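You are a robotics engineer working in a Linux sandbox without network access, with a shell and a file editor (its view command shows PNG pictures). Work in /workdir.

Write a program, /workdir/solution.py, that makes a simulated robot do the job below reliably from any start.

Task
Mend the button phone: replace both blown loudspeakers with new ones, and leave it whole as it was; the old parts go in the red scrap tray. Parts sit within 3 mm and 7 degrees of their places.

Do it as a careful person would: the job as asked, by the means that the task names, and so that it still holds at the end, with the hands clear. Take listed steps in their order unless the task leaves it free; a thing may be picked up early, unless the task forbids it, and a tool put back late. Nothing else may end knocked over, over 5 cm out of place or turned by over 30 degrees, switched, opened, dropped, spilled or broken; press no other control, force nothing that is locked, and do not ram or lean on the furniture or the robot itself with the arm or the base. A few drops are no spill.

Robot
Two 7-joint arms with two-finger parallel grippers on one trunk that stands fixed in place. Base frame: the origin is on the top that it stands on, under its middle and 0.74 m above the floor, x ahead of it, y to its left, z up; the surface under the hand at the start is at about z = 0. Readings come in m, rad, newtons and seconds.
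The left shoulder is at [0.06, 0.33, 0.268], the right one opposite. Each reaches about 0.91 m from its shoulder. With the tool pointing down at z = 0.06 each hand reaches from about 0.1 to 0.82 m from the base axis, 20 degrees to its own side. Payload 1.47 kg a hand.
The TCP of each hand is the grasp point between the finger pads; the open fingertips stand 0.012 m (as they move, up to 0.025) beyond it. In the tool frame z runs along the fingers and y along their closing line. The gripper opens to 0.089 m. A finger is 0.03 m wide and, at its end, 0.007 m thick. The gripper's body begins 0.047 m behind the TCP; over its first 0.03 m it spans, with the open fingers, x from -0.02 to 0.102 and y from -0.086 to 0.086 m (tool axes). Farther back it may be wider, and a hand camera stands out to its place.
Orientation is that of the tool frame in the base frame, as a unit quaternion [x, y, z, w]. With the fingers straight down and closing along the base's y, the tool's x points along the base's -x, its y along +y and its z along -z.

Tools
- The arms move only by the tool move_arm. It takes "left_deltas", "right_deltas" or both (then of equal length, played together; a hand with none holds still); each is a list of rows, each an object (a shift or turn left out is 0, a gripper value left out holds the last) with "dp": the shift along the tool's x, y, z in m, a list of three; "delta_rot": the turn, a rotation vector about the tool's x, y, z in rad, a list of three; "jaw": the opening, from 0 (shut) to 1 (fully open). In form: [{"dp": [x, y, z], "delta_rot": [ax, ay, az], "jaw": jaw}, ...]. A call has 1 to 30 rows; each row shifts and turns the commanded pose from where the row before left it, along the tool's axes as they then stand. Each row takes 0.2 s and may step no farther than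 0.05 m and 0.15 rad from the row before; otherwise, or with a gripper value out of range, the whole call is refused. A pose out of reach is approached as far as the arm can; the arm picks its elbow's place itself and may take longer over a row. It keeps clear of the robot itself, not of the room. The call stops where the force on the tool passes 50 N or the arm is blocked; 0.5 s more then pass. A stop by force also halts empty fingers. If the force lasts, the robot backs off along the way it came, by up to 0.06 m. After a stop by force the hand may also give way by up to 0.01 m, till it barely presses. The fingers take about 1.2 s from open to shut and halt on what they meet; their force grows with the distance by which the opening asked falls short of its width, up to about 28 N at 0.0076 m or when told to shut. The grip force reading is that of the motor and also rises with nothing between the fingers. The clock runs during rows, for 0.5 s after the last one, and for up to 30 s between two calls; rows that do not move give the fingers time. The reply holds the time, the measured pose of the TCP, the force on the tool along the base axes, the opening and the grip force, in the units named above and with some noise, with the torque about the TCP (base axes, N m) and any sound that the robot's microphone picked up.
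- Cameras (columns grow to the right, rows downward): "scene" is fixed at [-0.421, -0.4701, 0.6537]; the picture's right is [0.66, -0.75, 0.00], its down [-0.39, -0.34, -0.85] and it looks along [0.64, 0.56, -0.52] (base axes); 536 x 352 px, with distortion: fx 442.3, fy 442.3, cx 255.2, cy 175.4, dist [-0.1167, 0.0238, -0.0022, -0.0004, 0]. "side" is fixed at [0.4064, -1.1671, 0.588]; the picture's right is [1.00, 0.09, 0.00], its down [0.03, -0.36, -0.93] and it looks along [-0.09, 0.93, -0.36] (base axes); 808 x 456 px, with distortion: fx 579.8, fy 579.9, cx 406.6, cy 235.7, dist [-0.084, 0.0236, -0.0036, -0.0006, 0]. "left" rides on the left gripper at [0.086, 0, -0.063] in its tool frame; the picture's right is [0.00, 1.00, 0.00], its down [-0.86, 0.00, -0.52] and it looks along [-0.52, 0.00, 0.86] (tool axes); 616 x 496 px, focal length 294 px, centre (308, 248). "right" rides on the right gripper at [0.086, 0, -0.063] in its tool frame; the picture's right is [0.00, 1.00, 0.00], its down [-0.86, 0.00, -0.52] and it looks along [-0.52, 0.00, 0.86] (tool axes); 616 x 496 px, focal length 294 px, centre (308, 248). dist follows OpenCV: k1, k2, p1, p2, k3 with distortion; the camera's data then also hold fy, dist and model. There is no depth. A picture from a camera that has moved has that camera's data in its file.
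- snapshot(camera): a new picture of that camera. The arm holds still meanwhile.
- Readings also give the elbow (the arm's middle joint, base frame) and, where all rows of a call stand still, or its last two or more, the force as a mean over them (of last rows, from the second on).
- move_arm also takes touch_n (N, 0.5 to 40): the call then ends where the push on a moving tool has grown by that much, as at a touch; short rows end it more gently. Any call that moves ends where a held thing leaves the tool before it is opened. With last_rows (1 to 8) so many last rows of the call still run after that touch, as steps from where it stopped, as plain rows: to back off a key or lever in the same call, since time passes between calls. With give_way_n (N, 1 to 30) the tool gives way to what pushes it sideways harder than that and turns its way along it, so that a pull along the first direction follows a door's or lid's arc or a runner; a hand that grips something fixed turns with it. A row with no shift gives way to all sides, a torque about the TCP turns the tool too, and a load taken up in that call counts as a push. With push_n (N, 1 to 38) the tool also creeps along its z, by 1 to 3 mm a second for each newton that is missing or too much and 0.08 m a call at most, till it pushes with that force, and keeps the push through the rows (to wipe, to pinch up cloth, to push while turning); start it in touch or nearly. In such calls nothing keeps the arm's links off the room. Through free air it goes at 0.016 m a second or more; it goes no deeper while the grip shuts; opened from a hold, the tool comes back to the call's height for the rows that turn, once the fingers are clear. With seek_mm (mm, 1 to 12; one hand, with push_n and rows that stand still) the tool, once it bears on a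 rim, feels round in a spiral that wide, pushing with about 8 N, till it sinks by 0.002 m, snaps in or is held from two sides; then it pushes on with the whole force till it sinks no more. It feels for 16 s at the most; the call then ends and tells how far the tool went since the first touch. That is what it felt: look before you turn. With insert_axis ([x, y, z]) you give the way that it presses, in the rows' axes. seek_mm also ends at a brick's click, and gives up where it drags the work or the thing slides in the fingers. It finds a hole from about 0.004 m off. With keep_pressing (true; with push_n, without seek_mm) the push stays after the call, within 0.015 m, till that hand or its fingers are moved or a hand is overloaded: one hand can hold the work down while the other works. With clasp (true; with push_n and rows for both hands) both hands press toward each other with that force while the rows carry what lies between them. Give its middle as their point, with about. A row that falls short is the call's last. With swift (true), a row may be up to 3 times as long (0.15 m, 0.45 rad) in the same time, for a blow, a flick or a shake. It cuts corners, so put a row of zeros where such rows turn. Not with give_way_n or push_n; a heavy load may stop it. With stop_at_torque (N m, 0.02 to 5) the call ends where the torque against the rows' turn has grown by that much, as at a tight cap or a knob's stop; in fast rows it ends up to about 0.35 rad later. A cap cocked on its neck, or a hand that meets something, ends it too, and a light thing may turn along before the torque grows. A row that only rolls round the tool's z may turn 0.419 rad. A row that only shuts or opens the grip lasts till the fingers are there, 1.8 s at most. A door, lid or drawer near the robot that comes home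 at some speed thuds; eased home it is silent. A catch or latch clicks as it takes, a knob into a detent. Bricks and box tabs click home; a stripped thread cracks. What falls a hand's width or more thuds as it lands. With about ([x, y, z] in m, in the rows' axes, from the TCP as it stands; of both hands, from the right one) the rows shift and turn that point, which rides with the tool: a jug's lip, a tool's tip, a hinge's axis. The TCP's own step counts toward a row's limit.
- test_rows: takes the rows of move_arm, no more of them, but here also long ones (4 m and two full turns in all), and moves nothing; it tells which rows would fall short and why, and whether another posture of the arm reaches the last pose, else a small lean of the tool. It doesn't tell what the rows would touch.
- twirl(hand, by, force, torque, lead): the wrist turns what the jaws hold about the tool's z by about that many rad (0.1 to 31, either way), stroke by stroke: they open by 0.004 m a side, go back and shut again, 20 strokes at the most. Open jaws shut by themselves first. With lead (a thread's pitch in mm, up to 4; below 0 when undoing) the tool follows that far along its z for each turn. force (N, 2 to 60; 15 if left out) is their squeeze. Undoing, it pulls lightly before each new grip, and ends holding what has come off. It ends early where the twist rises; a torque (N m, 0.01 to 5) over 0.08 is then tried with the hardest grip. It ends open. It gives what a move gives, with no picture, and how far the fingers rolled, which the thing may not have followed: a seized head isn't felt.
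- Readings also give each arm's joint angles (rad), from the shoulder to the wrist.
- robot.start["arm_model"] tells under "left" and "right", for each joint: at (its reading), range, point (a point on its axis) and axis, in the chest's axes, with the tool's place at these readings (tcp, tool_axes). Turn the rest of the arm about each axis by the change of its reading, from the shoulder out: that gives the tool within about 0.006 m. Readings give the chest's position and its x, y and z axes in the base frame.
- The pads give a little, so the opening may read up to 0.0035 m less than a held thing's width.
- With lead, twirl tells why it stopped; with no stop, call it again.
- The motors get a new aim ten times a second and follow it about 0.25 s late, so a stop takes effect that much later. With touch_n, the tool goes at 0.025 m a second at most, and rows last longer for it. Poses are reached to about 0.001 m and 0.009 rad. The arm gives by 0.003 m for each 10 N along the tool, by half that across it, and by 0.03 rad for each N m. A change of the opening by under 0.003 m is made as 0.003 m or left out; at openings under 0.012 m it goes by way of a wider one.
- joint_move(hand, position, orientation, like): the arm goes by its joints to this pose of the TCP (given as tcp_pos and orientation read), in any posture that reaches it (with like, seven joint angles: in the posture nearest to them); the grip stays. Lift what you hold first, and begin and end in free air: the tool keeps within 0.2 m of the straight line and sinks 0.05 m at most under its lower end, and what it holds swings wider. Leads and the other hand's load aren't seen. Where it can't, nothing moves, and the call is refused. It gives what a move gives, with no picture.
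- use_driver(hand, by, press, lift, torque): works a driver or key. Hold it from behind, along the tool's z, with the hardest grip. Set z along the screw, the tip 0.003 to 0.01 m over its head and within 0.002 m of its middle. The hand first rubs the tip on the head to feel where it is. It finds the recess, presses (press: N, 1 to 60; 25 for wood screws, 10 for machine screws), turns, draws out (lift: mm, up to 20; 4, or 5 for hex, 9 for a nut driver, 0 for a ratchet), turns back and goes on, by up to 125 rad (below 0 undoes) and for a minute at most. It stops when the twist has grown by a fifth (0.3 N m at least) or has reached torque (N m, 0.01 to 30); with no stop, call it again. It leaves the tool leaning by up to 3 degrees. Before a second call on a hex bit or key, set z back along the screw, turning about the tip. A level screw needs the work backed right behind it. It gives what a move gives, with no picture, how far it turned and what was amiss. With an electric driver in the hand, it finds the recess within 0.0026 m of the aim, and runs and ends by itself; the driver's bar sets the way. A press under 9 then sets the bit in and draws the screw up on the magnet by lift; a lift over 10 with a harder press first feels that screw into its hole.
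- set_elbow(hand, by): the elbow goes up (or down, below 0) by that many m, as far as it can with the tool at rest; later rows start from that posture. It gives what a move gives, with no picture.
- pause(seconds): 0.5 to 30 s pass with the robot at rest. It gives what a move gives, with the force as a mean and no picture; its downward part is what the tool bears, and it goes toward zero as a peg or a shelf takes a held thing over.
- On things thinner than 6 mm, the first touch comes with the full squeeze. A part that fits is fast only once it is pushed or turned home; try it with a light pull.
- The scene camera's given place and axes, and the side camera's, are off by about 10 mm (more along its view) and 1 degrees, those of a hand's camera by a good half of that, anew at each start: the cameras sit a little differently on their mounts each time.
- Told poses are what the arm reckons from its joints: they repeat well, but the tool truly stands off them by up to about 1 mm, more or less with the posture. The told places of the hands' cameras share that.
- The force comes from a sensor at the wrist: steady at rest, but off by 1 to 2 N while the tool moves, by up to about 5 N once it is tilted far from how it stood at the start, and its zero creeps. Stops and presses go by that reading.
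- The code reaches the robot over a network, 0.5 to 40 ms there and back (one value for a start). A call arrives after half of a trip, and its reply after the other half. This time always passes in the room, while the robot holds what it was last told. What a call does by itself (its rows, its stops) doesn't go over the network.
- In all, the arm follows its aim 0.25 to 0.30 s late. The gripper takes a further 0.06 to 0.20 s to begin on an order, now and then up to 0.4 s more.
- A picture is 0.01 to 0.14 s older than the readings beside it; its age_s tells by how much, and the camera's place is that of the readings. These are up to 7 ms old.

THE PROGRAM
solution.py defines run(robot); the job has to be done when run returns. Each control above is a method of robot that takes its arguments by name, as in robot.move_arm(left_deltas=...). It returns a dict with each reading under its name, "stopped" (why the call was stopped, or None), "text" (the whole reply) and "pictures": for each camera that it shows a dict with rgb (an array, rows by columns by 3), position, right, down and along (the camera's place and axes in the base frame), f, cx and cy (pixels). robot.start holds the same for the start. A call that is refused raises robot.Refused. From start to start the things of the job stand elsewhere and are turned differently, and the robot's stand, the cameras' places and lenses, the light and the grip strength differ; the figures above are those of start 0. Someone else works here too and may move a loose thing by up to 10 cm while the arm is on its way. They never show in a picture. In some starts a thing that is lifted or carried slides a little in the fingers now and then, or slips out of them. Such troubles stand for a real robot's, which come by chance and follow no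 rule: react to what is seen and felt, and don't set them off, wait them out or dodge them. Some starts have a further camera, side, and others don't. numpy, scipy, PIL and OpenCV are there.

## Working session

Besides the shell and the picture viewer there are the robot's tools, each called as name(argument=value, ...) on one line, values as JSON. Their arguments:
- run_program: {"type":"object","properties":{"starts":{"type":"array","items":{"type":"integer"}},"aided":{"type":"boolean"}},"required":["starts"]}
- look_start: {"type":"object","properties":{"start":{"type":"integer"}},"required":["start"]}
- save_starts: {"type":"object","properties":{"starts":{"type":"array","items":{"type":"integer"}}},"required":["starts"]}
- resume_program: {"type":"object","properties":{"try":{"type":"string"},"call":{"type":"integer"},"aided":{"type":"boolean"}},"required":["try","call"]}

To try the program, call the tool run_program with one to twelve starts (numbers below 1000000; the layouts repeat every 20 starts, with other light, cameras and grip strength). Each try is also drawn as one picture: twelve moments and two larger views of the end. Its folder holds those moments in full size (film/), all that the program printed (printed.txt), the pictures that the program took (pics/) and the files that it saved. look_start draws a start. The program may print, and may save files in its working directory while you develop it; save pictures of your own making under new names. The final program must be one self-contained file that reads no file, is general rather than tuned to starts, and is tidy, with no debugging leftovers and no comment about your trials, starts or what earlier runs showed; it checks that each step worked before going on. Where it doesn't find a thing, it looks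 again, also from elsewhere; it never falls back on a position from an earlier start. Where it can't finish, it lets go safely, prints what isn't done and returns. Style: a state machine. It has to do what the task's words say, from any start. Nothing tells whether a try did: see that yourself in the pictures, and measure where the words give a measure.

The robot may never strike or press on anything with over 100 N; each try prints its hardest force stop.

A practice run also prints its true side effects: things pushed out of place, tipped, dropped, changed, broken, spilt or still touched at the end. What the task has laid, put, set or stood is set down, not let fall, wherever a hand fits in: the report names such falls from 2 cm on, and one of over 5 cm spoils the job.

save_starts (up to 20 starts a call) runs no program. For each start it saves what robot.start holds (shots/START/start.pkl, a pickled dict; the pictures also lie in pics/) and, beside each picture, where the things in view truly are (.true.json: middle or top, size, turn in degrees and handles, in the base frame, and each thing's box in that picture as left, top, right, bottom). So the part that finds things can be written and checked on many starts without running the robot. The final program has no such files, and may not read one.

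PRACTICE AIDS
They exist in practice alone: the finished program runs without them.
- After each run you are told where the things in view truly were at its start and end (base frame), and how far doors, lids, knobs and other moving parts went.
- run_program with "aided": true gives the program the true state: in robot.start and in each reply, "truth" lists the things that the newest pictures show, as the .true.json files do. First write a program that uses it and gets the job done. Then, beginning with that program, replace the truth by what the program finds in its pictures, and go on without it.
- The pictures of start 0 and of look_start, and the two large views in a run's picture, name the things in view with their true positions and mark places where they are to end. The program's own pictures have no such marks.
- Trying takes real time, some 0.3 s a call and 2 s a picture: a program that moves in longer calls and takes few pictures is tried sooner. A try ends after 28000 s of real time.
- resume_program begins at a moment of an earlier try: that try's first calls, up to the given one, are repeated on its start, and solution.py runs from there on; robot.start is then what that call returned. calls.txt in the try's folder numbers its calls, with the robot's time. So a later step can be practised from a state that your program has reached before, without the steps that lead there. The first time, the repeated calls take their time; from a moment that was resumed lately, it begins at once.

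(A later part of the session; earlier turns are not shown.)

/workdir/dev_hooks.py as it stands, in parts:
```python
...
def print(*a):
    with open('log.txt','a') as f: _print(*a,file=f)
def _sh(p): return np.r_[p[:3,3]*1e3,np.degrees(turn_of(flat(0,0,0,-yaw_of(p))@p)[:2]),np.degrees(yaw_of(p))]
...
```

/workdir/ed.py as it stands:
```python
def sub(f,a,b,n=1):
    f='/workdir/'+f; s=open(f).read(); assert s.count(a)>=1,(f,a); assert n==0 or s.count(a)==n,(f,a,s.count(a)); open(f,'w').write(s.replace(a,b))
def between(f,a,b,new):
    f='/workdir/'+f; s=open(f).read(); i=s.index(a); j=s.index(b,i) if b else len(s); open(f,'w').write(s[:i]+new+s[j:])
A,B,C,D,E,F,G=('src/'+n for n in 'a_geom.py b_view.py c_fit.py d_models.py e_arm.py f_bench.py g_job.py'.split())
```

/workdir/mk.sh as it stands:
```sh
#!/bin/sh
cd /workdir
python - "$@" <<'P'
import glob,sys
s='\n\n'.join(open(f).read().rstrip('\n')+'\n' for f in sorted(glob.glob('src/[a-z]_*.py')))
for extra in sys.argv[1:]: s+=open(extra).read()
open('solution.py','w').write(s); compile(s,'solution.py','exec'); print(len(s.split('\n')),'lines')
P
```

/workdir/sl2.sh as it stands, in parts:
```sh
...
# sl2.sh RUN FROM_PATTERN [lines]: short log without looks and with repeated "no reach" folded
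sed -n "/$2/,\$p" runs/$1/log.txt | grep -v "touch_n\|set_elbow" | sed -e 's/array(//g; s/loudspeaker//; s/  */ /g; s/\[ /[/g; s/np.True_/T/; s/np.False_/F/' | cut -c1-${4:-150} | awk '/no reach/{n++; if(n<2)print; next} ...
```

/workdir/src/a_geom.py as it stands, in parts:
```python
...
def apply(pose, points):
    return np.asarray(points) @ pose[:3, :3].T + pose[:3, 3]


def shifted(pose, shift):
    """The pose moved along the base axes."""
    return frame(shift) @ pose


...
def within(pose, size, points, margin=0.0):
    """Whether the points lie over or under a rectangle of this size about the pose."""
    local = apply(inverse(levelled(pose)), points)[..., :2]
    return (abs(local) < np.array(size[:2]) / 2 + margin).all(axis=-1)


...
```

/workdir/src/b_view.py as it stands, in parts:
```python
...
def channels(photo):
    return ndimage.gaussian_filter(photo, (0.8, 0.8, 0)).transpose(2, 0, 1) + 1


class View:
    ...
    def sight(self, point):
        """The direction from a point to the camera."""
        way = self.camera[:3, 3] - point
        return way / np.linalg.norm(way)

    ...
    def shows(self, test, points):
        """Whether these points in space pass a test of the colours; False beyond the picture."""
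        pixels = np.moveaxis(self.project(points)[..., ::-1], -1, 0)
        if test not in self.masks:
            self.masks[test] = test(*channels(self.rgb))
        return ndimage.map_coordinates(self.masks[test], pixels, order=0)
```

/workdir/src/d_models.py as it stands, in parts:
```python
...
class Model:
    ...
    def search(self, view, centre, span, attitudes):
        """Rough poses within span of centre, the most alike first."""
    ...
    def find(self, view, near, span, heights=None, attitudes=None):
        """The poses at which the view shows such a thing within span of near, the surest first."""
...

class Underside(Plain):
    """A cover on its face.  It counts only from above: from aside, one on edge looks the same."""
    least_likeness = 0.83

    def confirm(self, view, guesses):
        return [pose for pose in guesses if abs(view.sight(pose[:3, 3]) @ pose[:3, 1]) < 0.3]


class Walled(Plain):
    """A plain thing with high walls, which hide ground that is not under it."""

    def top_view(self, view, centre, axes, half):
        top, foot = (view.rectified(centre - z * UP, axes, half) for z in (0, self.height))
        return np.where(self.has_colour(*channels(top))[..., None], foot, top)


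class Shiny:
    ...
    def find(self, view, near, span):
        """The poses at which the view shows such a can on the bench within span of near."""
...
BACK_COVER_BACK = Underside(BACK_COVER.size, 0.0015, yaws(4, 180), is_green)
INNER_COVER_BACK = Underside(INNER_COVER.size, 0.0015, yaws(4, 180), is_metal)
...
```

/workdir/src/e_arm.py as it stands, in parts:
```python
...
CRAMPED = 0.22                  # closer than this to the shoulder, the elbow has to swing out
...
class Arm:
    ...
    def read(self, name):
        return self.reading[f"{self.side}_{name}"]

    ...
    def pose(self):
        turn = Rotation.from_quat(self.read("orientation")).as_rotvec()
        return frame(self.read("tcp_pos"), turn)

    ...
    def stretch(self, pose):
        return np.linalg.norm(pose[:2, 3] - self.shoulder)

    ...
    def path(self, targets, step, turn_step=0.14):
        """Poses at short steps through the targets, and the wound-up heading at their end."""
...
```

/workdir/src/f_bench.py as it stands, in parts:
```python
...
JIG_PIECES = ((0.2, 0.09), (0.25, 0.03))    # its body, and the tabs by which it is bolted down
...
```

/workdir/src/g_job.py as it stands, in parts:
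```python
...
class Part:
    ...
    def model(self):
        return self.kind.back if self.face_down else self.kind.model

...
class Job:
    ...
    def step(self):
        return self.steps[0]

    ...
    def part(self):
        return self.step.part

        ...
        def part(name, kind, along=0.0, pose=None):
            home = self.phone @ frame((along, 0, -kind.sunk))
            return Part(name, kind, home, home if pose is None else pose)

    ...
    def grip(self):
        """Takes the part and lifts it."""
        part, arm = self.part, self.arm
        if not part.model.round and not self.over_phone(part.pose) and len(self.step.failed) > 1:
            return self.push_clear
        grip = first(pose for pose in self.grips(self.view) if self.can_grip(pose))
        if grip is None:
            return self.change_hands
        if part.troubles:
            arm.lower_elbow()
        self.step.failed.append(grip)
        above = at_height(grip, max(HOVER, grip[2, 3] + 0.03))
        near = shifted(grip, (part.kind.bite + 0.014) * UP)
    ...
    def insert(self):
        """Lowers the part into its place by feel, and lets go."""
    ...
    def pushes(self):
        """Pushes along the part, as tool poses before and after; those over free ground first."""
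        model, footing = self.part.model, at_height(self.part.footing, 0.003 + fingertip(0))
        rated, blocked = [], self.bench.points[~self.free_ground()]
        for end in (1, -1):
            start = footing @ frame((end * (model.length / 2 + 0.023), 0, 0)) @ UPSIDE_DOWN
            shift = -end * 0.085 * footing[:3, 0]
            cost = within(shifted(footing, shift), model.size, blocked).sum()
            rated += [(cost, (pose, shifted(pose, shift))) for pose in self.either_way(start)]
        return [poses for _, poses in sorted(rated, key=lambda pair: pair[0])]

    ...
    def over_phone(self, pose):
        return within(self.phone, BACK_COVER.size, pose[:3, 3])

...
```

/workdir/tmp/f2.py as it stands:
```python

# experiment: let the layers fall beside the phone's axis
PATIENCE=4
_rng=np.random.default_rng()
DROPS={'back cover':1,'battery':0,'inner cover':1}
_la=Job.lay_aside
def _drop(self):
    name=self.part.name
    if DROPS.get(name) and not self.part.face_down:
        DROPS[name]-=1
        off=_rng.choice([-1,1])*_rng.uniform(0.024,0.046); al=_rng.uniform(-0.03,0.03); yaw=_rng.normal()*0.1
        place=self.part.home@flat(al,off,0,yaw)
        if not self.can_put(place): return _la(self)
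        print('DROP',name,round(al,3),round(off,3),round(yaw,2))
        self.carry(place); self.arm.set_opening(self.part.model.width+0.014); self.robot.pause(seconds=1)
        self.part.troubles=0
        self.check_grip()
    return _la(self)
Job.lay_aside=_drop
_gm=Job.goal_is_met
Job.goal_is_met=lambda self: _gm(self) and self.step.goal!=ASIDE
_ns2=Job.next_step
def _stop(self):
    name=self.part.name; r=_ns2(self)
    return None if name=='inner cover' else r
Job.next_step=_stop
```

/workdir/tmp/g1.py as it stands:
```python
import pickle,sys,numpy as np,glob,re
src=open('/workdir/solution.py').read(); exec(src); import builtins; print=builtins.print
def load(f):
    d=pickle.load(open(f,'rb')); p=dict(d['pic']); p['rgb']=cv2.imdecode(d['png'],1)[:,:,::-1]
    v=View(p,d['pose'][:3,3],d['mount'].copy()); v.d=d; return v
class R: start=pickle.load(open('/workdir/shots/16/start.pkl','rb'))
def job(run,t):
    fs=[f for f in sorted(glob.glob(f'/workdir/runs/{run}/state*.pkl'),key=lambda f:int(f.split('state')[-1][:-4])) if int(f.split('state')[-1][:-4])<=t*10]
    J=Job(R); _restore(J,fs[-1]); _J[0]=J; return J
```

run_program(starts=[0,1,3,4,7,9], aided=true)

```text
start 0: the program ran to its end; ended at 301 s after 194 calls; force stops 0; side effects: none; picture: runs/055_start0/film.png
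truly, at the start (base frame, m): new loudspeaker middle [0.077, -0.058, 0.005], turned 178.0 degrees; new loudspeaker middle [0.397, 0.078, 0.005], turned 174.0 degrees; button phone body middle [0.275, 0.16, 0.024], turned -90.0 degrees; green back cover middle [0.275, 0.16, 0.038], turned -90.0 degrees; red scrap tray top [0.275, -0.225, 0.004], turned -90.0 degrees; spares board middle [0.275, -0.06, 0.004], turned -90.0 degrees; button phone leaflet middle [0.638, 0.102, 0.133], turned -96.0 degrees; red scrap tray middle [0.275, -0.225, 0.013], turned -90.0 degrees
truly, at the end (base frame, m): new loudspeaker middle [0.077, -0.058, 0.005], turned 178.0 degrees; new loudspeaker middle [0.397, 0.078, 0.005], turned 174.0 degrees; thick phone battery middle [0.376, 0.16, 0.006], turned -90.0 degrees; button phone body middle [0.275, 0.16, 0.024], turned -90.0 degrees; grey inner cover middle [0.21, 0.251, 0.015], turned -89.0 degrees; green back cover middle [0.157, 0.159, 0.008], turned -88.0 degrees; blown loudspeaker middle [0.275, 0.209, 0.033], turned -90.0 degrees; blown loudspeaker middle [0.275, 0.111, 0.033], turned -90.0 degrees; red scrap tray top [0.275, -0.225, 0.004], turned -90.0 degrees; spares board middle [0.275, -0.06, 0.004], turned -90.0 degrees; mug middle [0.69, -0.46, 0.048], turned 50.0 degrees
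real 800s; done 2; ['trouble: the back cover has slipped out', 'trouble: the inner cover has slipped out', 'trouble: the fingers missed the inner cover', 'trouble: the fingers met something beside the inner cover', 'trouble: the inner cover had to be pushed clear', 'trouble: the fingers met something beside the inner cover', 'NOT DONE: lay aside the inner cover', 'NOT DONE: scrap the blown loudspeaker', 'NOT DONE: scrap the blown loudspeaker', 'NOT DONE: fit the new loudspeaker', 'NOT DONE: fit the new loudspeaker', 'NOT DONE: fit the inner cover']

start 1: the program ran to its end; ended at 414 s after 237 calls; force stops 0; side effects: none; picture: runs/055_start1/film.png
truly, at the start (base frame, m): new loudspeaker middle [0.368, 0.085, 0.005], turned 137.0 degrees; new loudspeaker middle [0.327, -0.031, 0.013], turned 176.0 degrees; button phone body middle [0.275, 0.16, 0.024], turned -90.0 degrees; green back cover middle [0.275, 0.16, 0.038], turned -90.0 degrees; red scrap tray top [0.275, -0.225, 0.004], turned -90.0 degrees; button phone leaflet middle [0.525, 0.102, 0.133], turned -94.0 degrees; spares board middle [0.273, -0.059, 0.004], turned -105.0 degrees; red scrap tray middle [0.275, -0.225, 0.013], turned -90.0 degrees
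truly, at the end (base frame, m): new loudspeaker middle [0.368, 0.085, 0.005], turned 137.0 degrees; new loudspeaker middle [0.327, -0.031, 0.013], turned 176.0 degrees; thick phone battery middle [0.332, 0.332, 0.006], turned -90.0 degrees; button phone body middle [0.275, 0.16, 0.024], turned -90.0 degrees; grey inner cover middle [0.209, 0.246, 0.014], turned -90.0 degrees; green back cover middle [0.166, 0.037, 0.008], turned -90.0 degrees; blown loudspeaker middle [0.275, 0.209, 0.033], turned -90.0 degrees; blown loudspeaker middle [0.275, 0.111, 0.033], turned -90.0 degrees; red scrap tray top [0.275, -0.225, 0.004], turned -90.0 degrees; button phone leaflet middle [0.525, 0.102, 0.133], turned -94.0 degrees; spares board middle [0.273, -0.059, 0.004], turned -105.0 degrees; mug middle [0.69, -0.46, 0.048], turned 50.0 degrees
real 1032s; done 2; ['trouble: the back cover has slipped out', 'trouble: stopped in row 6 (left hand): the held thing left the tool; the commanded pose is', 'trouble: the battery has slipped out', 'trouble: stopped in row 3 (left hand): the held thing left the tool; the commanded pose is', 'trouble: the inner cover has slipped out', 'trouble: the fingers met something beside the inner cover', 'trouble: the fingers met something beside the inner cover', 'trouble: the inner cover had to be pushed clear', 'trouble: the fingers met something beside the inner cover', 'NOT DONE: lay aside the inner cover', 'NOT DONE: scrap the blown loudspeaker', 'NOT DONE: scrap the blown loudspeaker']

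start 3: the program ran to its end; ended at 542 s after 208 calls; force stops 0; side effects: none; picture: runs/055_start3/film.png
truly, at the start (base frame, m): new loudspeaker middle [0.119, -0.209, 0.005], turned 42.0 degrees; new loudspeaker middle [0.332, -0.394, 0.005], turned -124.0 degrees; button phone body middle [0.223, -0.117, 0.024], turned -45.0 degrees; green back cover middle [0.223, -0.117, 0.038], turned -45.0 degrees; red scrap tray top [0.495, -0.389, 0.004], turned -45.0 degrees; button phone leaflet middle [0.413, -0.024, 0.133], turned -42.0 degrees; spares board middle [0.378, -0.272, 0.004], turned -45.0 degrees; red scrap tray middle [0.495, -0.389, 0.013], turned -45.0 degrees
truly, at the end (base frame, m): new loudspeaker middle [0.119, -0.209, 0.005], turned 42.0 degrees; new loudspeaker middle [0.332, -0.394, 0.005], turned -124.0 degrees; thick phone battery middle [0.223, -0.117, 0.036], turned -45.0 degrees; button phone body middle [0.223, -0.117, 0.024], turned -45.0 degrees; grey inner cover middle [0.223, -0.117, 0.035], turned -45.0 degrees; green back cover middle [0.268, -0.06, 0.014], turned -43.0 degrees; red scrap tray top [0.495, -0.389, 0.004], turned -45.0 degrees; button phone leaflet middle [0.413, -0.024, 0.133], turned -42.0 degrees; spares board middle [0.378, -0.272, 0.004], turned -45.0 degrees
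real 1423s; done 0; ['trouble: the back cover has slipped out', 'trouble: the fingers missed the back cover', 'trouble: the fingers missed the back cover', 'trouble: the fingers missed the back cover', 'trouble: the fingers missed the back cover', 'NOT DONE: lay aside the back cover', 'NOT DONE: lay aside the battery', 'NOT DONE: lay aside the inner cover', 'NOT DONE: scrap the blown loudspeaker', 'NOT DONE: scrap the blown loudspeaker', 'NOT DONE: fit the new loudspeaker', 'NOT DONE: fit the new loudspeaker']

start 4: the program ran to its end; ended at 490 s after 279 calls; force stops 0; side effects: none; picture: runs/055_start4/film.png
truly, at the start (base frame, m): new loudspeaker middle [0.44, -0.016, 0.005], turned -156.0 degrees; new loudspeaker middle [0.207, -0.018, 0.013], turned -41.0 degrees; button phone body middle [0.275, 0.16, 0.024], turned -90.0 degrees; green back cover middle [0.275, 0.16, 0.038], turned -90.0 degrees; red scrap tray top [0.275, -0.225, 0.004], turned -90.0 degrees; red scrap tray middle [0.275, -0.225, 0.013], turned -90.0 degrees; button phone leaflet middle [0.547, 0.257, 0.133], turned -88.0 degrees; spares board middle [0.2, -0.068, 0.004], turned -82.0 degrees
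truly, at the end (base frame, m): new loudspeaker middle [0.44, -0.016, 0.005], turned -156.0 degrees; new loudspeaker middle [0.207, -0.018, 0.013], turned -41.0 degrees; thick phone battery middle [0.185, 0.146, 0.006], turned -90.0 degrees; button phone body middle [0.275, 0.16, 0.024], turned -90.0 degrees; grey inner cover middle [0.302, -0.045, 0.007], turned -90.0 degrees; green back cover middle [0.281, 0.368, 0.008], turned -90.0 degrees; blown loudspeaker middle [0.274, 0.209, 0.033], turned -90.0 degrees; blown loudspeaker middle [0.275, 0.111, 0.033], turned -90.0 degrees; spares board middle [0.2, -0.068, 0.004], turned -82.0 degrees; red scrap tray middle [0.275, -0.225, 0.013], turned -90.0 degrees; button phone leaflet middle [0.547, 0.257, 0.133], turned -88.0 degrees; mug middle [0.69, -0.46, 0.048], turned 50.0 degrees
real 1230s; done 3; ['trouble: the back cover has slipped out', 'trouble: the left hand did not arrive', 'trouble: stopped in row 6 (left hand): the held thing left the tool; the commanded pose is', 'trouble: the fingers met something beside the battery', 'trouble: the fingers met something beside the battery', 'trouble: the battery had to be pushed clear', 'trouble: the inner cover has slipped out', 'trouble: the inner cover has slipped out', 'trouble: stopped in row 1 (left hand): the held thing left the tool; the commanded pose is']

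start 7: the program ran to its end; ended at 235 s after 160 calls; force stops 0; side effects: none; picture: runs/055_start7/film.png
truly, at the start (base frame, m): new loudspeaker middle [0.102, 0.138, 0.005], turned -169.0 degrees; new loudspeaker middle [0.192, 0.139, 0.005], turned -70.0 degrees; button phone body middle [0.275, 0.16, 0.024], turned -90.0 degrees; green back cover middle [0.275, 0.16, 0.038], turned -90.0 degrees; red scrap tray top [0.275, -0.225, 0.004], turned -90.0 degrees; button phone leaflet middle [0.616, 0.135, 0.133], turned -100.0 degrees; spares board middle [0.275, -0.06, 0.004], turned -90.0 degrees; red scrap tray middle [0.275, -0.225, 0.013], turned -90.0 degrees
truly, at the end (base frame, m): new loudspeaker middle [0.102, 0.138, 0.005], turned -169.0 degrees; new loudspeaker middle [0.189, 0.139, 0.005], turned -73.0 degrees; thick phone battery middle [0.178, 0.05, 0.006], turned -85.0 degrees; button phone body middle [0.275, 0.16, 0.024], turned -90.0 degrees; grey inner cover middle [0.38, 0.32, 0.007], turned -90.0 degrees; green back cover middle [0.383, 0.161, 0.008], turned -90.0 degrees; blown loudspeaker middle [0.276, 0.209, 0.033], turned -106.0 degrees; blown loudspeaker middle [0.275, 0.111, 0.033], turned -90.0 degrees; red scrap tray top [0.275, -0.225, 0.004], turned -90.0 degrees; button phone leaflet middle [0.616, 0.135, 0.133], turned -100.0 degrees; spares board middle [0.275, -0.06, 0.004], turned -90.0 degrees
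real 679s; done 3; ['trouble: the back cover has slipped out', 'trouble: the inner cover has slipped out', 'trouble: the inner cover found no level ground to stand on']

start 9: the program ran to its end; ended at 855 s after 303 calls; force stops 0; side effects: none; picture: runs/055_start9/film.png
truly, at the start (base frame, m): new loudspeaker middle [0.153, 0.15, 0.005], turned -142.0 degrees; new loudspeaker middle [0.187, -0.095, 0.013], turned -140.0 degrees; button phone body middle [0.275, 0.16, 0.024], turned -90.0 degrees; green back cover middle [0.275, 0.16, 0.038], turned -90.0 degrees; red scrap tray top [0.275, -0.225, 0.004], turned -90.0 degrees; button phone leaflet middle [0.548, 0.24, 0.133], turned -73.0 degrees; spares board middle [0.175, -0.025, 0.004], turned -99.0 degrees; red scrap tray middle [0.275, -0.225, 0.013], turned -90.0 degrees
truly, at the end (base frame, m): new loudspeaker middle [0.153, 0.15, 0.005], turned -142.0 degrees; new loudspeaker middle [0.187, -0.095, 0.013], turned -140.0 degrees; thick phone battery middle [0.281, 0.331, 0.006], turned -90.0 degrees; button phone body middle [0.275, 0.16, 0.024], turned -90.0 degrees; grey inner cover middle [0.356, 0.162, 0.017], turned -104.0 degrees; green back cover middle [0.38, 0.076, 0.008], turned -90.0 degrees; blown loudspeaker middle [0.275, 0.209, 0.033], turned -90.0 degrees; blown loudspeaker middle [0.275, 0.111, 0.033], turned -90.0 degrees; red scrap tray top [0.275, -0.225, 0.004], turned -90.0 degrees; button phone leaflet middle [0.548, 0.24, 0.133], turned -73.0 degrees; spares board middle [0.175, -0.025, 0.004], turned -99.0 degrees; mug middle [0.69, -0.46, 0.048], turned 50.0 degrees
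real 2354s; done 2; ['trouble: the back cover has slipped out', 'trouble: the inner cover has slipped out', 'trouble: the inner cover is not where it seemed to be', 'trouble: the inner cover is not where it seemed to be', 'trouble: the inner cover is not where it seemed to be', 'trouble: the inner cover is not where it seemed to be', 'NOT DONE: lay aside the inner cover', 'NOT DONE: scrap the blown loudspeaker', 'NOT DONE: scrap the blown loudspeaker', 'NOT DONE: fit the new loudspeaker', 'NOT DONE: fit the new loudspeaker', 'NOT DONE: fit the inner cover']
```

```bash
cd /workdir; cat > sl3.sh <<'P'
#!/bin/sh
# sl3.sh RUN FROM [n]: compact log of drops
sed -n "/$2/,\$p" runs/$1/log.txt | grep -E 'DROP|trouble|recognise|push_|grope|done|look v|touch|set_down|turn_over' | grep -v "NOT DONE\|recognise None" | sed "s/array//g; s/  */ /g; s/{'touch_n': /T/; s/(left hand)//; s/(right hand)//; s/, '', '')//; s/\[ /[/g" | cut -c1-110 | awk '/look v/{k=$0; sub(/.*look v[0-9]* /,"",k); if(k==p)next; p=k}{print}' | head -${3:-40}
P
chmod +x sl3.sh; ./sl3.sh 055_start0 DROP 50; echo ==; ./sl3.sh 055_start3 DROP 30
```

```text
DROP back cover -0.027 0.029 -0.11
trouble: the back cover has slipped out
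 look v012 [([0.375, 0.177, 0.008], -94.0, 180)]
 recognise (([374.3, 176.3, 15. , 0. , 0. , 84. ])
 recognise (([375.8, 176.2, 15. , 0. , 0. , 88. ])
 85.2 T4} [378. 211. 26.4] [-0.2, -0.2, 0.1] 0.0692
 100.5 T4} [424.1 217.2 30.1] [-0.3, -0.2, -0.1] 0.058
 102.4 T3.0} row 7 : touch [424.4 216.9 26.9] [-0.3, -0.2, 0.7] 0.058
 set_down [424. 252. 15. 0. 0. -89.8]
105s turn_over back cover left
 120.9 T3.0} row 8 : touch [424.3 272.7 125.5] [-0.5, -0.8, 0.7] 0.058
 132.9 T3.0} row 8 : touch [423.1 312.4 23.7] [-0.5, -0.6, 0.1] 0.058
 look v015 [([0.423, 0.252, 0.008], -90.0, 0)]
 recognise (([423.4, 252.3, 15.1, 0.1, -0.3, -89.6])
 148.7 T4} [423.5 216.9 26.3] [-0.3, -0.4, 0.1] 0.07
 look v016 [([0.176, 0.16, 0.056], -90.0, 0)]
 160.9 T4} [175.4 124. 30. ] [-0.4, -0.4, -0.1] 0.058
 162.6 T3.0} row 6 : touch [175.5 124.2 26.4] [-0.4, -0.4, -0.2] 0.058
 set_down [176. 160. 15. 0. 0. -89.8]
done: lay aside the back cover
 look v017 [([0.275, 0.16, 0.036], -90.0, 0)]
 recognise (([275.4, 159.7, 41.4, 0.4, -0.2, -89.9]), 'home', ([0. , 0.1, -0.3, 0.4, -0.2, -0. ]))
 170.3 T4} [275.1 159.5 58.5] [-0.3, -0.4, 0.1] 0.0552
 look v018 [([0.375, 0.16, 0.053], -90.0, 0)]
 181.3 T4} [376.1 160.2 32.6] [-0.3, -0.5, -0.3] 0.0428
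 183.2 T3.0} row 7 : touch [377. 159.7 28. ] [-0.7, -0.4, 0.9] 0.0428
 set_down [376. 160. 11. 0. 0. -89.8]
done: lay aside the battery
 look v019 [([0.275, 0.16, 0.035], -90.0, 0)]
 recognise (([275.2, 159.9, 41.9, -0. , -0.2, -89.9]), 'home', ([-0.3, -0.1, -0.1, -0. , -0.2, -0. ]))
 191.4 T4} [274.8 110.8 55.5] [-0.3, -0.3, 0.3] 0.0632
DROP inner cover -0.012 -0.027 -0.31
trouble: the inner cover has slipped out
 look v020 [([0.227, 0.177, 0.022], -90.0, 43)]
 recognise (([223.1, 176.1, 27.2, 43.2, -0.2, -89.9])
 recognise (([222.9, 176.3, 27.3, 43.1, -0.2, -89.9])
 219.5 T4} row 18 : touch [227.4 225.8 58.4] [-0.4, -0.7, 0.1] 0.0632
trouble: the fingers missed the inner cover
 look v022 [([0.213, 0.174, 0.015], -89.0, 19)]
 recognise (([210.8, 174. , 21.7, 19.8, -0.7, -88.4])
 recognise (([210.5, 174.1, 21.9, 19.8, -0.7, -88.4])
 247.8 T4} row 20 : touch [211.9 224.2 50.7] [-1.3, -0.5, 1.9] 0.0632
trouble: the fingers met something beside the inner cover
 recognise (([210.8, 174.3, 21.9, 19.8, -0.7, -88.4])
258s push_clear inner cover left
 269.7 T4} [216. 84. 27.2] [-0.3, -0.5, 0.2] 0.0
 276.1 T8} [213.8 168.1 27.2] [-0.3, -0.6, 0.2] 0.0
trouble: the inner cover had to be pushed clear
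 look v025 [([0.21, 0.251, 0.015], -89.0, 19)]
 recognise (([207.6, 250.6, 21.4, 19.1, -0.4, -88.8])
==
DROP back cover -0.013 0.029 -0.11
trouble: the back cover has slipped out
 look v012 [([0.268, -0.06, 0.014], -43.0, 166)]
178s grope back cover right
 185.2 T4} row 16 : touch [219.7 -26.5 60.6] [-0.5, -0.1, 1.8] 0.0691
trouble: the fingers missed the back cover
296s grope back cover right
 302.8 T4} row 16 : touch [219.4 -24.4 60.6] [-0.6, -0.8, 1.8] 0.07
trouble: the fingers missed the back cover
414s grope back cover right
 420.4 T4} row 16 : touch [220.4 -25.5 60.4] [-0.5, -0.1, 1.0] 0.07
trouble: the fingers missed the back cover
529s grope back cover right
 535.9 T4} row 16 : touch [219.8 -24.5 60.8] [-0.2, -1.0, 1.2] 0.07
trouble: the fingers missed the back cover
```

```bash
cd /workdir && ./sl3.sh 055_start1 DROP 70 | grep -v "T4} \[\|home"; echo ==; ./sl3.sh 055_start4 DROP 90| grep -v "T4} \[\|home"
```

```text
DROP back cover -0.022 0.045 -0.01
trouble: the back cover has slipped out
 look v012 [([0.376, 0.185, 0.008], -87.0, 180)]
 recognise (([376.9, 183.7, 15. , 0. , 0. , 92. ])
 recognise (([378.4, 183.8, 15. , 0. , 0. , 92. ])
 110.1 T3.0} row 7 : touch [284.1 436.8 27.3] [0.2, 0.0, 0.6] 0.0581
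 set_down [284. 472. 15. 0. 0. -90.]
113s turn_over back cover left
trouble: stopped in row 6 : the held thing left the tool; the commanded pose is now the measured one
 look v015 [([0.284, 0.466, 0.008], 90.0, 180)]
 recognise (([284.3, 467.4, 15. , 0. , 0. , 92. ])
 160.6 T3.0} row 7 : touch [336.1 440.9 27. ] [0.1, 0.5, 0.6] 0.0581
 set_down [336. 476. 15. 0. 0. -90.]
164s turn_over back cover left
 174.2 T3.0} row 7 : touch [336.8 496. 127.1] [0.4, 0.1, 1.1] 0.0581
 186.4 T3.0} row 8 : touch [336. 536.8 24.4] [0.3, -0.2, 1.3] 0.0581
 look v016 [([0.336, 0.477, 0.008], 91.0, 0)]
 recognise (([336.5, 477.5, 15.4, -0.1, -0.2, 90.5])
 look v017 [([0.168, 0.036, 0.055], -90.0, 0)]
 224.0 T3.0} row 5 : touch [167. 0.8 26.1] [0.0, 0.2, 0.1] 0.0581
 set_down [168. 36. 15. 0. 0. -90.]
done: lay aside the back cover
 look v018 [([0.275, 0.16, 0.036], -90.0, 0)]
 look v019 [([0.279, 0.332, 0.054], -90.0, 0)]
 246.3 T4} row 12 : the held thing left the tool; the commanded pose is now the measured one [280.1 331.1 35.7
trouble: the battery has slipped out
 look v020 [([0.285, 0.333, 0.006], -95.0, 0)]
 recognise (([285.3, 333.1, 11.8, 0.1, -0.7, -94.6])
trouble: stopped in row 3 : the held thing left the tool; the commanded pose is now the measured one
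 look v021 [([0.287, 0.333, 0.006], -94.0, 0)]
 recognise (([287.2, 334. , 11.9, 0.2, -0.7, -93.9])
 look v022 [([0.331, 0.331, 0.053], -90.0, 1)]
 298.5 T3.0} row 5 : touch [332.2 331.9 30.1] [-0.1, 0.4, 0.5] 0.0429
 set_down [332. 332. 11. 0. 0. -90.]
done: lay aside the battery
 look v023 [([0.275, 0.16, 0.035], -90.0, 0)]
DROP inner cover -0.002 -0.043 -0.21
trouble: the inner cover has slipped out
 look v024 [([0.217, 0.17, 0.018], -87.0, 26)]
 recognise (([214.1, 169.8, 24.1, 26.7, -0.5, -87.1])
 recognise (([214.1, 170. , 23.9, 26.7, -0.5, -87.1])
 342.4 T4} row 21 : touch [215.1 218.9 50.5] [-0.7, 0.3, 1.7] 0.0633
trouble: the fingers met something beside the inner cover
 recognise (([214.2, 169.8, 24.3, 26.8, -0.5, -87.1])
 358.9 T4} row 20 : touch [214.7 219.6 50.7] [-0.1, 0.0, 1.1] 0.0633
trouble: the fingers met something beside the inner cover
 recognise (([214.2, 169.9, 23.9, 26.8, -0.5, -87.1])
369s push_clear inner cover left
 382.1 T4} row 26 : touch [222.9 79. 32.6] [0.2, 0.1, 0.6] 0.0
 389.2 T8} [218.4 163.8 34.5] [0.3, -0.2, 0.2] 0.0
trouble: the inner cover had to be pushed clear
 look v028 [([0.209, 0.246, 0.014], -90.0, 18)]
 recognise (([207. , 246.1, 21.2, 18.7, -0.1, -89.8])
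 409.0 T4} row 21 : touch [209.5 245.5 50.4] [0.5, 0.7, -0.4] 0.0629
trouble: the fingers met something beside the inner cover
==
DROP back cover -0.001 0.029 0.27
trouble: the back cover has slipped out
 look v012 [([0.38, 0.162, 0.008], -96.0, 180)]
 recognise (([380. , 161.8, 15. , 0. , 0. , 84. ])
 recognise (([380. , 161.8, 15. , 0. , 0. , 84. ])
 94.4 T3.0} row 7 : touch [244. 485.3 26.7] [-0.5, -0.4, 0.9] 0.0579
 set_down [244. 484. 15. 0. 0. -90.]
97s turn_over back cover left
 112.9 T3.0} row 6 : touch [243.6 503.7 128.3] [0.1, 0.3, 0.2] 0.0579
 124.9 T3.0} row 8 : touch [244.2 544. 23. ] [0.1, 0.0, 0.8] 0.0579
trouble: the left hand did not arrive
 look v014 [([0.244, 0.484, 0.008], -90.0, 0)]
 recognise (([243.4, 483.4, 15.7, -0.2, 0.3, -90.4])
 look v015 [([0.281, 0.368, 0.055], -90.0, 0)]
 182.9 T3.0} row 7 : touch [280.1 332.9 26.6] [-0.2, -0.5, 1.3] 0.0579
 set_down [280. 368. 15. 0. 0. -90.]
done: lay aside the back cover
 look v016 [([0.275, 0.16, 0.036], -90.0, 0)]
trouble: stopped in row 6 : the held thing left the tool; the commanded pose is now the measured one
 look v017 [([0.205, 0.158, 0.006], -97.0, 0)]
 recognise (([204.1, 158.5, 11.3, -0.3, 0.1, -96.9])
 219.0 T4} row 23 : touch [203.9 157.9 43.3] [-0.4, -0.3, 0.2] 0.0543
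trouble: the fingers met something beside the battery
 recognise (([204.2, 158.3, 11.1, 0.2, -0.1, -97.1])
 234.3 T4} row 25 : touch [203. 143. 37.7] [-1.2, 0.0, 1.8] 0.0543
trouble: the fingers met something beside the battery
 recognise (([204.2, 158.5, 11.3, -0.1, -0.1, -97.1])
244s push_clear battery left
 263.9 T8} [200.5 129.7 26.7] [-0.7, -0.3, 0.3] 0.0
trouble: the battery had to be pushed clear
 look v020 [([0.196, 0.082, 0.006], -97.0, 0)]
 recognise (([194.9, 83. , 11.4, 0.2, 0. , -97.3])
 287.2 T4} row 26 : touch [195.4 82.7 29.2] [-0.6, -0.3, 0.7] 0.0552
 look v021 [([0.185, 0.147, 0.053], -90.0, 0)]
 301.0 T3.0} row 6 : touch [184.4 146.9 30.7] [-0.9, -0.3, 0.5] 0.0429
 set_down [184. 148. 11. 0. 0. -90.]
done: lay aside the battery
 look v022 [([0.275, 0.16, 0.035], -90.0, 0)]
DROP inner cover -0.018 0.036 -0.03
trouble: the inner cover has slipped out
 look v023 
 recognise (([363.8, 172.4, 13.5, 0. , 0. , 88. ])
 recognise (([363.8, 172.4, 13.5, 0. , 0. , 88. ])
trouble: the inner cover has slipped out
trouble: stopped in row 1 : the held thing left the tool; the commanded pose is now the measured one
 look v026 [([0.363, 0.163, 0.007], -92.0, 180)]
 recognise (([362. , 163.5, 13.5, 0. , 0. , 88. ])
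 404.8 T3.0} row 6 : touch [256.9 601.6 27.5] [-1.0, -0.3, 0.0] 0.0507
 set_down [256. 552. 13.5 0. 0. -90. ]
408s turn_over inner cover left
 422.5 T3.0} row 7 : touch [256.5 573.9 120.4] [-0.7, 0.1, 0.4] 0.0516
 434.5 T3.0} row 7 : touch [256.6 609.7 24.9] [-0.5, 0.1, 0.6] 0.0513
 look v027 [([0.258, 0.554, 0.007], -89.0, 0)]
 recognise (([256.9, 552.8, 14.5, -0.1, 0.6, -89.1])
 look v028 [([0.309, -0.045, 0.055], -90.0, 1)]
 487.2 T3.0} row 6 : touch [307.6 5.8 29.8] [-1.0, 0.2, 0.2] 0.0507
 set_down [308. -44. 13.5 0. 0. -90. ]
done: lay aside the inner cover
```

```bash
cd /workdir && ./sl3.sh 055_start7 DROP 70 | grep -v "T4} \[\|home"; echo ==; ./sl3.sh 055_start9 DROP 60| grep -v "T4} \[\|home"; tail -12 runs/055_start0/log.txt | head -3 | cut -c1-200;  grep -n "look v" runs/055_start0/log.txt | tail -2; grep -n "look v" runs/055_start1/log.txt | tail -2
```

```text
DROP back cover 0.024 0.045 -0.03
trouble: the back cover has slipped out
 look v012 [([0.322, 0.135, 0.027], -90.0, 49)]
 recognise (([328.4, 134.5, 32.6, -49. , -0.1, -90.2])
 recognise (([328.3, 134.5, 32.7, -49. , -0.1, -90.2])
 75.2 T4} row 17 : touch [322.5 81.4 61.1] [0.2, -0.2, 0.7] 0.0693
 88.5 T3.0} row 5 : touch [393.8 -10.8 62.4] [0.4, -0.3, 0.1] 0.0156
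 set_down [392. 44. 15. 0. 0. -89.9]
 look v014 [([0.399, 0.044, 0.008], -90.0, 0)]
 recognise (([398.8, 44.3, 15.9, 0.1, -0.1, -90. ])
 look v015 [([0.384, 0.16, 0.054], -90.0, 0)]
 117.3 T3.0} row 5 : touch [383.3 161.3 26.8] [0.3, -0.1, 0.3] 0.0581
 set_down [384. 160. 15. 0. 0. -89.9]
done: lay aside the back cover
 look v016 [([0.275, 0.16, 0.036], -90.0, 0)]
 look v017 [([0.184, 0.052, 0.052], -90.0, 0)]
 138.2 T3.0} row 6 : touch [184.6 51.7 29.3] [0.0, -0.7, -0.1] 0.0431
 set_down [184. 52. 11. 0. 0. -89.9]
done: lay aside the battery
 look v018 [([0.275, 0.16, 0.035], -90.0, 0)]
DROP inner cover 0.026 -0.043 0.11
trouble: the inner cover has slipped out
 look v019 [([0.226, 0.13, 0.023], -88.0, 39)]
 recognise (([221.7, 130.2, 29.2, 38.8, -1.7, -87.4])
 recognise (([221.8, 130.4, 29. , 38.9, -1.7, -87.5])
 175.4 T4} row 19 : touch [228.6 81. 50.7] [-0.9, -0.5, 0.9] 0.0631
 188.9 T4} row 12 : touch [280.9 339.4 55.2] [-0.1, -0.8, 0.7] 0.0147
trouble: the inner cover found no level ground to stand on
 198.4 T4} row 11 : touch [343.4 324.2 55.3] [-0.7, -0.1, 1.3] 0.0147
 set_down [292. 324. 13.5 0. 0. 0.1]
 look v021 [([0.293, 0.312, 0.007], -1.0, 0)]
 recognise (([292.9, 312.4, 14.2, 0.2, -0.1, -0.4])
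 look v022 [([0.38, 0.32, 0.052], -90.0, 2)]
 232.5 T3.0} row 6 : touch [379.9 270. 29.8] [-0.1, -0.2, 0.6] 0.0513
 set_down [380. 320. 13.5 0. 0. -89.9]
done: lay aside the inner cover
==
DROP back cover -0.015 -0.034 0.01
trouble: the back cover has slipped out
 look v012 [([0.185, 0.173, 0.013], -78.0, 169)]
 recognise (([186.3, 174.3, 15. , 0. , 0. , 100. ])
 recognise (([185. , 172.6, 15. , 0. , 0. , 100. ])
 88.5 T4} row 27 : touch [190.9 137.6 28.5] [-0.3, -0.5, 1.3] 0.0693
 107.5 T3.0} row 7 : touch [291.9 510.9 30.8] [-0.3, 0.2, 0.4] 0.0601
 set_down [292. 476. 15. 0. 0. -90.]
110s turn_over back cover left
 125.1 T3.0} row 8 : touch [292.1 496.4 126.2] [0.4, 0.3, 0.3] 0.058
 136.9 T3.0} row 8 : touch [292.4 536. 23.9] [0.5, 0.4, 0.5] 0.058
 look v015 [([0.292, 0.475, 0.008], -90.0, 0)]
 recognise (([292.7, 475.5, 14.9, 0.1, 0.3, -90.3])
 look v016 [([0.38, 0.075, 0.056], -90.0, 0)]
 185.0 T3.0} row 7 : touch [380.1 41.2 27. ] [0.0, -0.2, 0.3] 0.058
 set_down [380. 76. 15. 0. 0. -90.]
done: lay aside the back cover
 look v017 [([0.275, 0.16, 0.036], -90.0, 0)]
 look v018 [([0.279, 0.332, 0.054], -90.0, 0)]
 209.9 T3.0} row 7 : touch [280.8 331.2 28.8] [-0.2, -0.6, 0.3] 0.0428
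 set_down [280. 332. 11. 0. 0. -90.]
done: lay aside the battery
 look v019 [([0.275, 0.16, 0.035], -90.0, 0)]
DROP inner cover -0.004 0.029 0.04
trouble: the inner cover has slipped out
 look v020 [([0.356, 0.162, 0.017], -104.0, 171)]
 recognise (([357.3, 160.6, 13.5, 0. , 0. , 76. ])
 recognise (([355.8, 161. , 13.5, 0. , 0. , 76. ])
 recognise (([355.8, 161. , 13.5, 0. , 0. , 76. ])
 recognise (([355.8, 161. , 13.5, 0. , 0. , 76. ])
 recognise (([355.8, 161. , 13.5, 0. , 0. , 76. ])
trouble: the inner cover is not where it seemed to be
 recognise (([357.3, 160.6, 13.5, 0. , 0. , 76. ])
 recognise (([355.8, 161. , 13.5, 0. , 0. , 76. ])
 recognise (([355.8, 161. , 13.5, 0. , 0. , 76. ])
 recognise (([356.2, 162.4, 13.5, 0. , 0. , 76. ])
 recognise (([355.8, 161. , 13.5, 0. , 0. , 76. ])
trouble: the inner cover is not where it seemed to be
 recognise (([355.8, 161. , 13.5, 0. , 0. , 76. ])
 recognise (([357.3, 160.6, 13.5, 0. , 0. , 76. ])
 recognise (([355.8, 161. , 13.5, 0. , 0. , 76. ])
 recognise (([355.8, 161. , 13.5, 0. , 0. , 76. ])
 recognise (([355.8, 161. , 13.5, 0. , 0. , 76. ])
trouble: the inner cover is not where it seemed to be
 recognise (([357.3, 160.6, 13.5, 0. , 0. , 76. ])
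 recognise (([355.8, 161. , 13.5, 0. , 0. , 76. ])
 recognise (([355.8, 161. , 13.5, 0. , 0. , 76. ])
 recognise (([357.3, 160.6, 13.5, 0. , 0. , 76. ])
 recognise (([355.8, 161. , 13.5, 0. , 0. , 76. ])
trouble: the inner cover is not where it seemed to be
296s give_up inner cover left
NOT DONE: lay aside the inner cover
NOT DONE: scrap the blown loudspeaker
100:      look v024 [([0.213, 0.174, 0.015], -89.0, 19)]
113:      look v025 [([0.21, 0.251, 0.015], -89.0, 19)]
133:      look v027 [([0.217, 0.17, 0.018], -87.0, 26)]
144:      look v028 [([0.209, 0.246, 0.014], -90.0, 18)]
```

```bash
cd /workdir && cat > tmp/h6.py <<'P'
exec(open('/workdir/tmp/g1.py').read())
ims=[]
for r,M,ns in (('055_start9',INNER_COVER_BACK,(20,21,22,23)),('055_start3',BACK_COVER_BACK,(12,13,14,15)),('055_start4',INNER_COVER_BACK,(23,24,25,26))):
  row=[]
  for n in ns:
    v=load(f'/workdir/runs/{r}/v{n:03d}.pkl'); near=v.d['ppose']
    M.least_likeness=0.4
    s=M.search(v,np.append(near[:2,3],M.height),0.15,M.attitudes); del M.least_likeness
    l,p=max(s,key=lambda x:x[0],default=(0,np.eye(4)))
    print(r,n,round(float(l),2),_sh(p),round(abs(v.sight(p[:3,3])@p[:3,1]),2))
    im=v.rgb[:,:,::-1].astype(np.uint8).copy()
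    m=M.has_colour(*channels(v.rgb)); e=m^ndimage.binary_erosion(m); im[e]=(255,0,255)
    row.append(cv2.resize(im,None,fx=0.6,fy=0.6,interpolation=cv2.INTER_AREA))
  ims.append(np.hstack(row))
cv2.imwrite('/workdir/tmp/m.png',np.vstack(ims))
P
python tmp/h6.py
```

```text
055_start9 20 0.79 [360.4 163.8  13.5   0.    0.   80. ] 0.23
055_start9 21 0.84 [357.3 160.6  13.5   0.    0.   76. ] 0.11
055_start9 22 0.76 [359.  161.8  13.5   0.    0.   80. ] 0.05
055_start9 23 0.85 [355.8 161.   13.5   0.    0.   76. ] 0.0
055_start3 12 0.62 [270.2 -58.3  15.    0.    0.  136. ] 0.16
055_start3 13 0.67 [270.2 -58.3  15.    0.    0.  136. ] 0.12
055_start3 14 0.68 [269.2 -59.4  15.    0.    0.  136. ] 0.08
055_start3 15 0.65 [268.1 -58.3  15.    0.    0.  136. ] 0.11
055_start4 23 0.89 [363.8 172.4  13.5   0.    0.   88. ] 0.3
055_start4 24 0.93 [363.8 172.4  13.5   0.    0.   88. ] 0.19
055_start4 25 0.91 [363.8 172.4  13.5   0.    0.   88. ] 0.02
055_start4 26 0.91 [362.  163.5  13.5   0.    0.   88. ] 0.02
```

View /workdir/tmp/m.png

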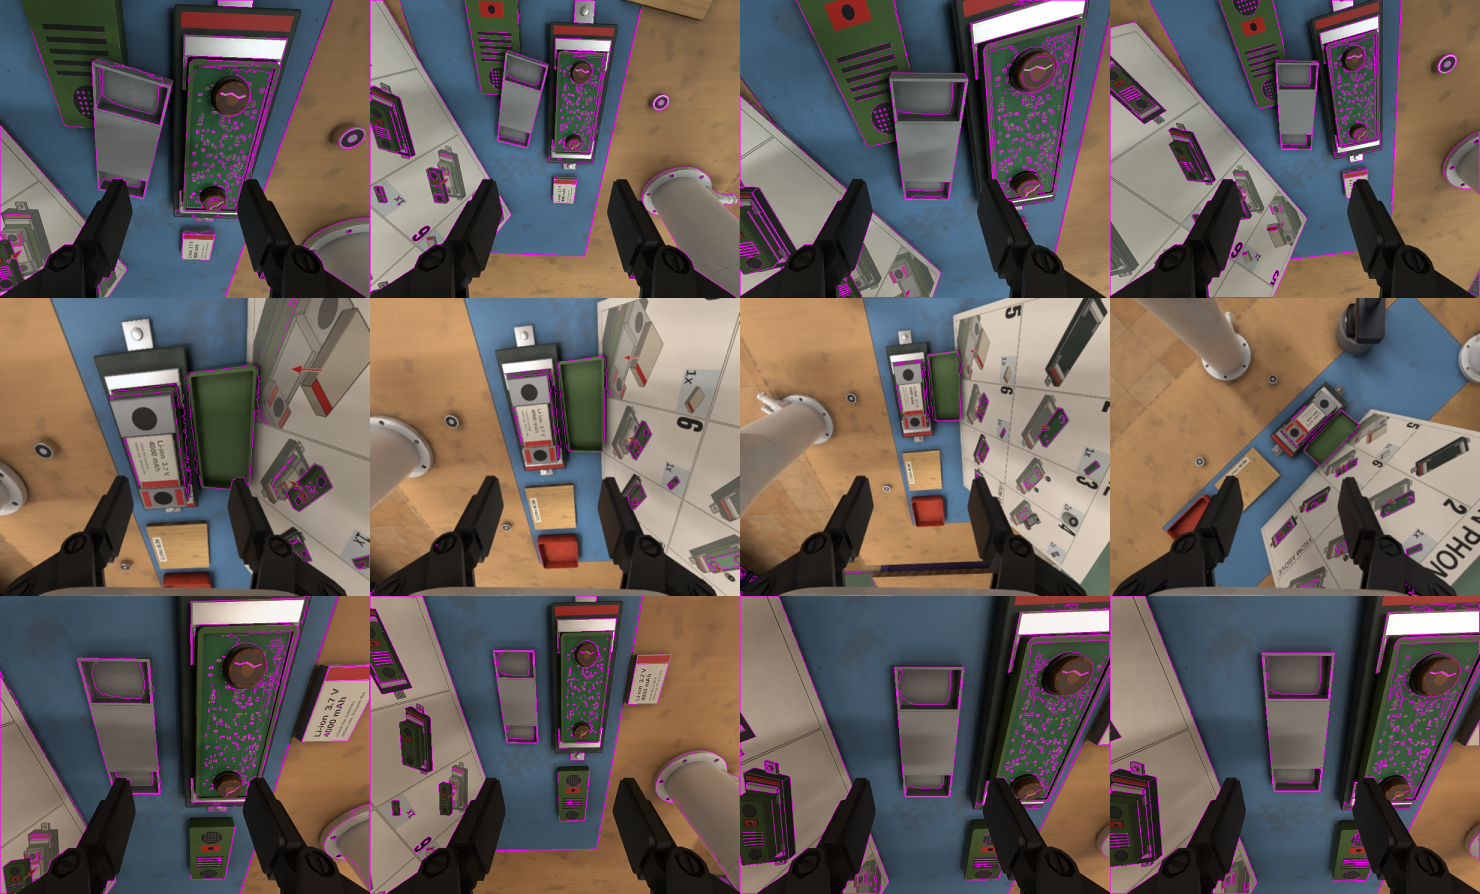

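```bash
cd /workdir && cat > tmp/p1.py <<'P'
import sys; sys.path.insert(0,'/workdir')
from ed import *
between(D,'class Underside(Plain):','class Walled','''class Underside(Plain):
    """A cover on its face.  Seen from above, and only so, it is wider than one on its edge."""
    least_likeness = 0.55

    def confirm(self, view, guesses):
        flanks = np.array([np.linspace((-0.4, y, 0), (0.4, y, 0)) for y in (-0.4, 0.4)]) * self.size
        return [pose for pose in guesses if abs(view.sight(pose[:3, 3]) @ pose[:3, 1]) < 0.25
                and view.shows(self.has_colour, apply(pose, flanks)).mean(axis=1).min() > 0.6]


''')
sub(G,'''        if not part.model.round and not self.over_phone(part.pose) and len(self.step.failed) > 1:
''','''        hemmed_in = len(self.step.failed) >= (1 if part.leans else 2)
        if hemmed_in and not part.model.round and not self.over_phone(part.pose):
''')
sub(G,'''            cost = within(shifted(footing, shift), model.size, blocked).sum()
''','''            landing = shifted(footing, shift)
            cost = within(landing, model.size, blocked).sum()
            cost += 3000 * max(CRAMPED - self.arm.stretch(landing), 0)
''')
P
python tmp/p1.py; ./mk.sh dev_hooks.py tmp/f2.py; cat > tmp/h6.py <<'P'
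exec(open('/workdir/tmp/g1.py').read())
B,I=BACK_COVER_BACK,INNER_COVER_BACK
for r,M,ns in (('055_start9',I,(20,21,22,23)),('055_start3',B,(12,13,14,15,16)),('055_start4',I,(23,24,25,26)),('049_start4',B,range(12,16)),('055_start9',B,(12,13)),
   ('049_start0',B,range(12,22)),('049_start1',B,range(12,22)),('049_start3',B,range(12,22)),('049_start16',B,range(12,22)),('050_start4',B,range(12,22)),('050_start9',B,range(12,22)),('055_start0',I,range(20,26)),('055_start7',I,range(19,21))):
  out=[]
  for n in ns:
    v=load(f'/workdir/runs/{r}/v{n:03d}.pkl'); near=v.d['ppose']
    b=[p for p in M.find(v,near,0.15,[M.height]) if not any(within(v.d['phone'],s,p[:3,3]) for s in JIG_PIECES)]
    out.append([_sh(p)[[0,1,5]].round().astype(int).tolist() for p in b])
  print(r,out)
P
python tmp/h6.py
```

```text
2080 lines
055_start9 [[[360, 164, 80]], [[357, 161, 76]], [[359, 162, 80]], [[356, 161, 76]]]
055_start3 [[[270, -58, 136]], [[270, -58, 136]], [[269, -59, 136]], [[268, -58, 136]], []]
055_start4 [[], [[364, 172, 88]], [[364, 172, 88]], [[362, 163, 88]]]
049_start4 [[], [[372, 171, 88]], [[372, 171, 88]], [[372, 171, 88]]]
055_start9 [[[184, 173, 104]], [[186, 174, 100]]]
049_start0 [[], [[226, 176, 92]], [], [], [], [], [], [], [], []]
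049_start1 [[], [], [], [], [], [], [], [], [], []]
049_start3 [[], [], [], [], [], [], [], [], [], []]
049_start16 [[], [[125, 161, 88]], [], [], [], [], [], [], [], []]
050_start4 [[], [], [], [], [], [], [], [[323, 156, 92]], [[325, 155, 88]], []]
050_start9 [[[325, 160, 92]], [], [], [], [], [], [], [], [], []]
055_start0 [[], [], [[214, 193, 96], [217, 164, 96]], [[213, 198, 96]], [[214, 197, 96]], [[211, 272, 92]]]
055_start7 [[], [[229, 163, 96]]]
```

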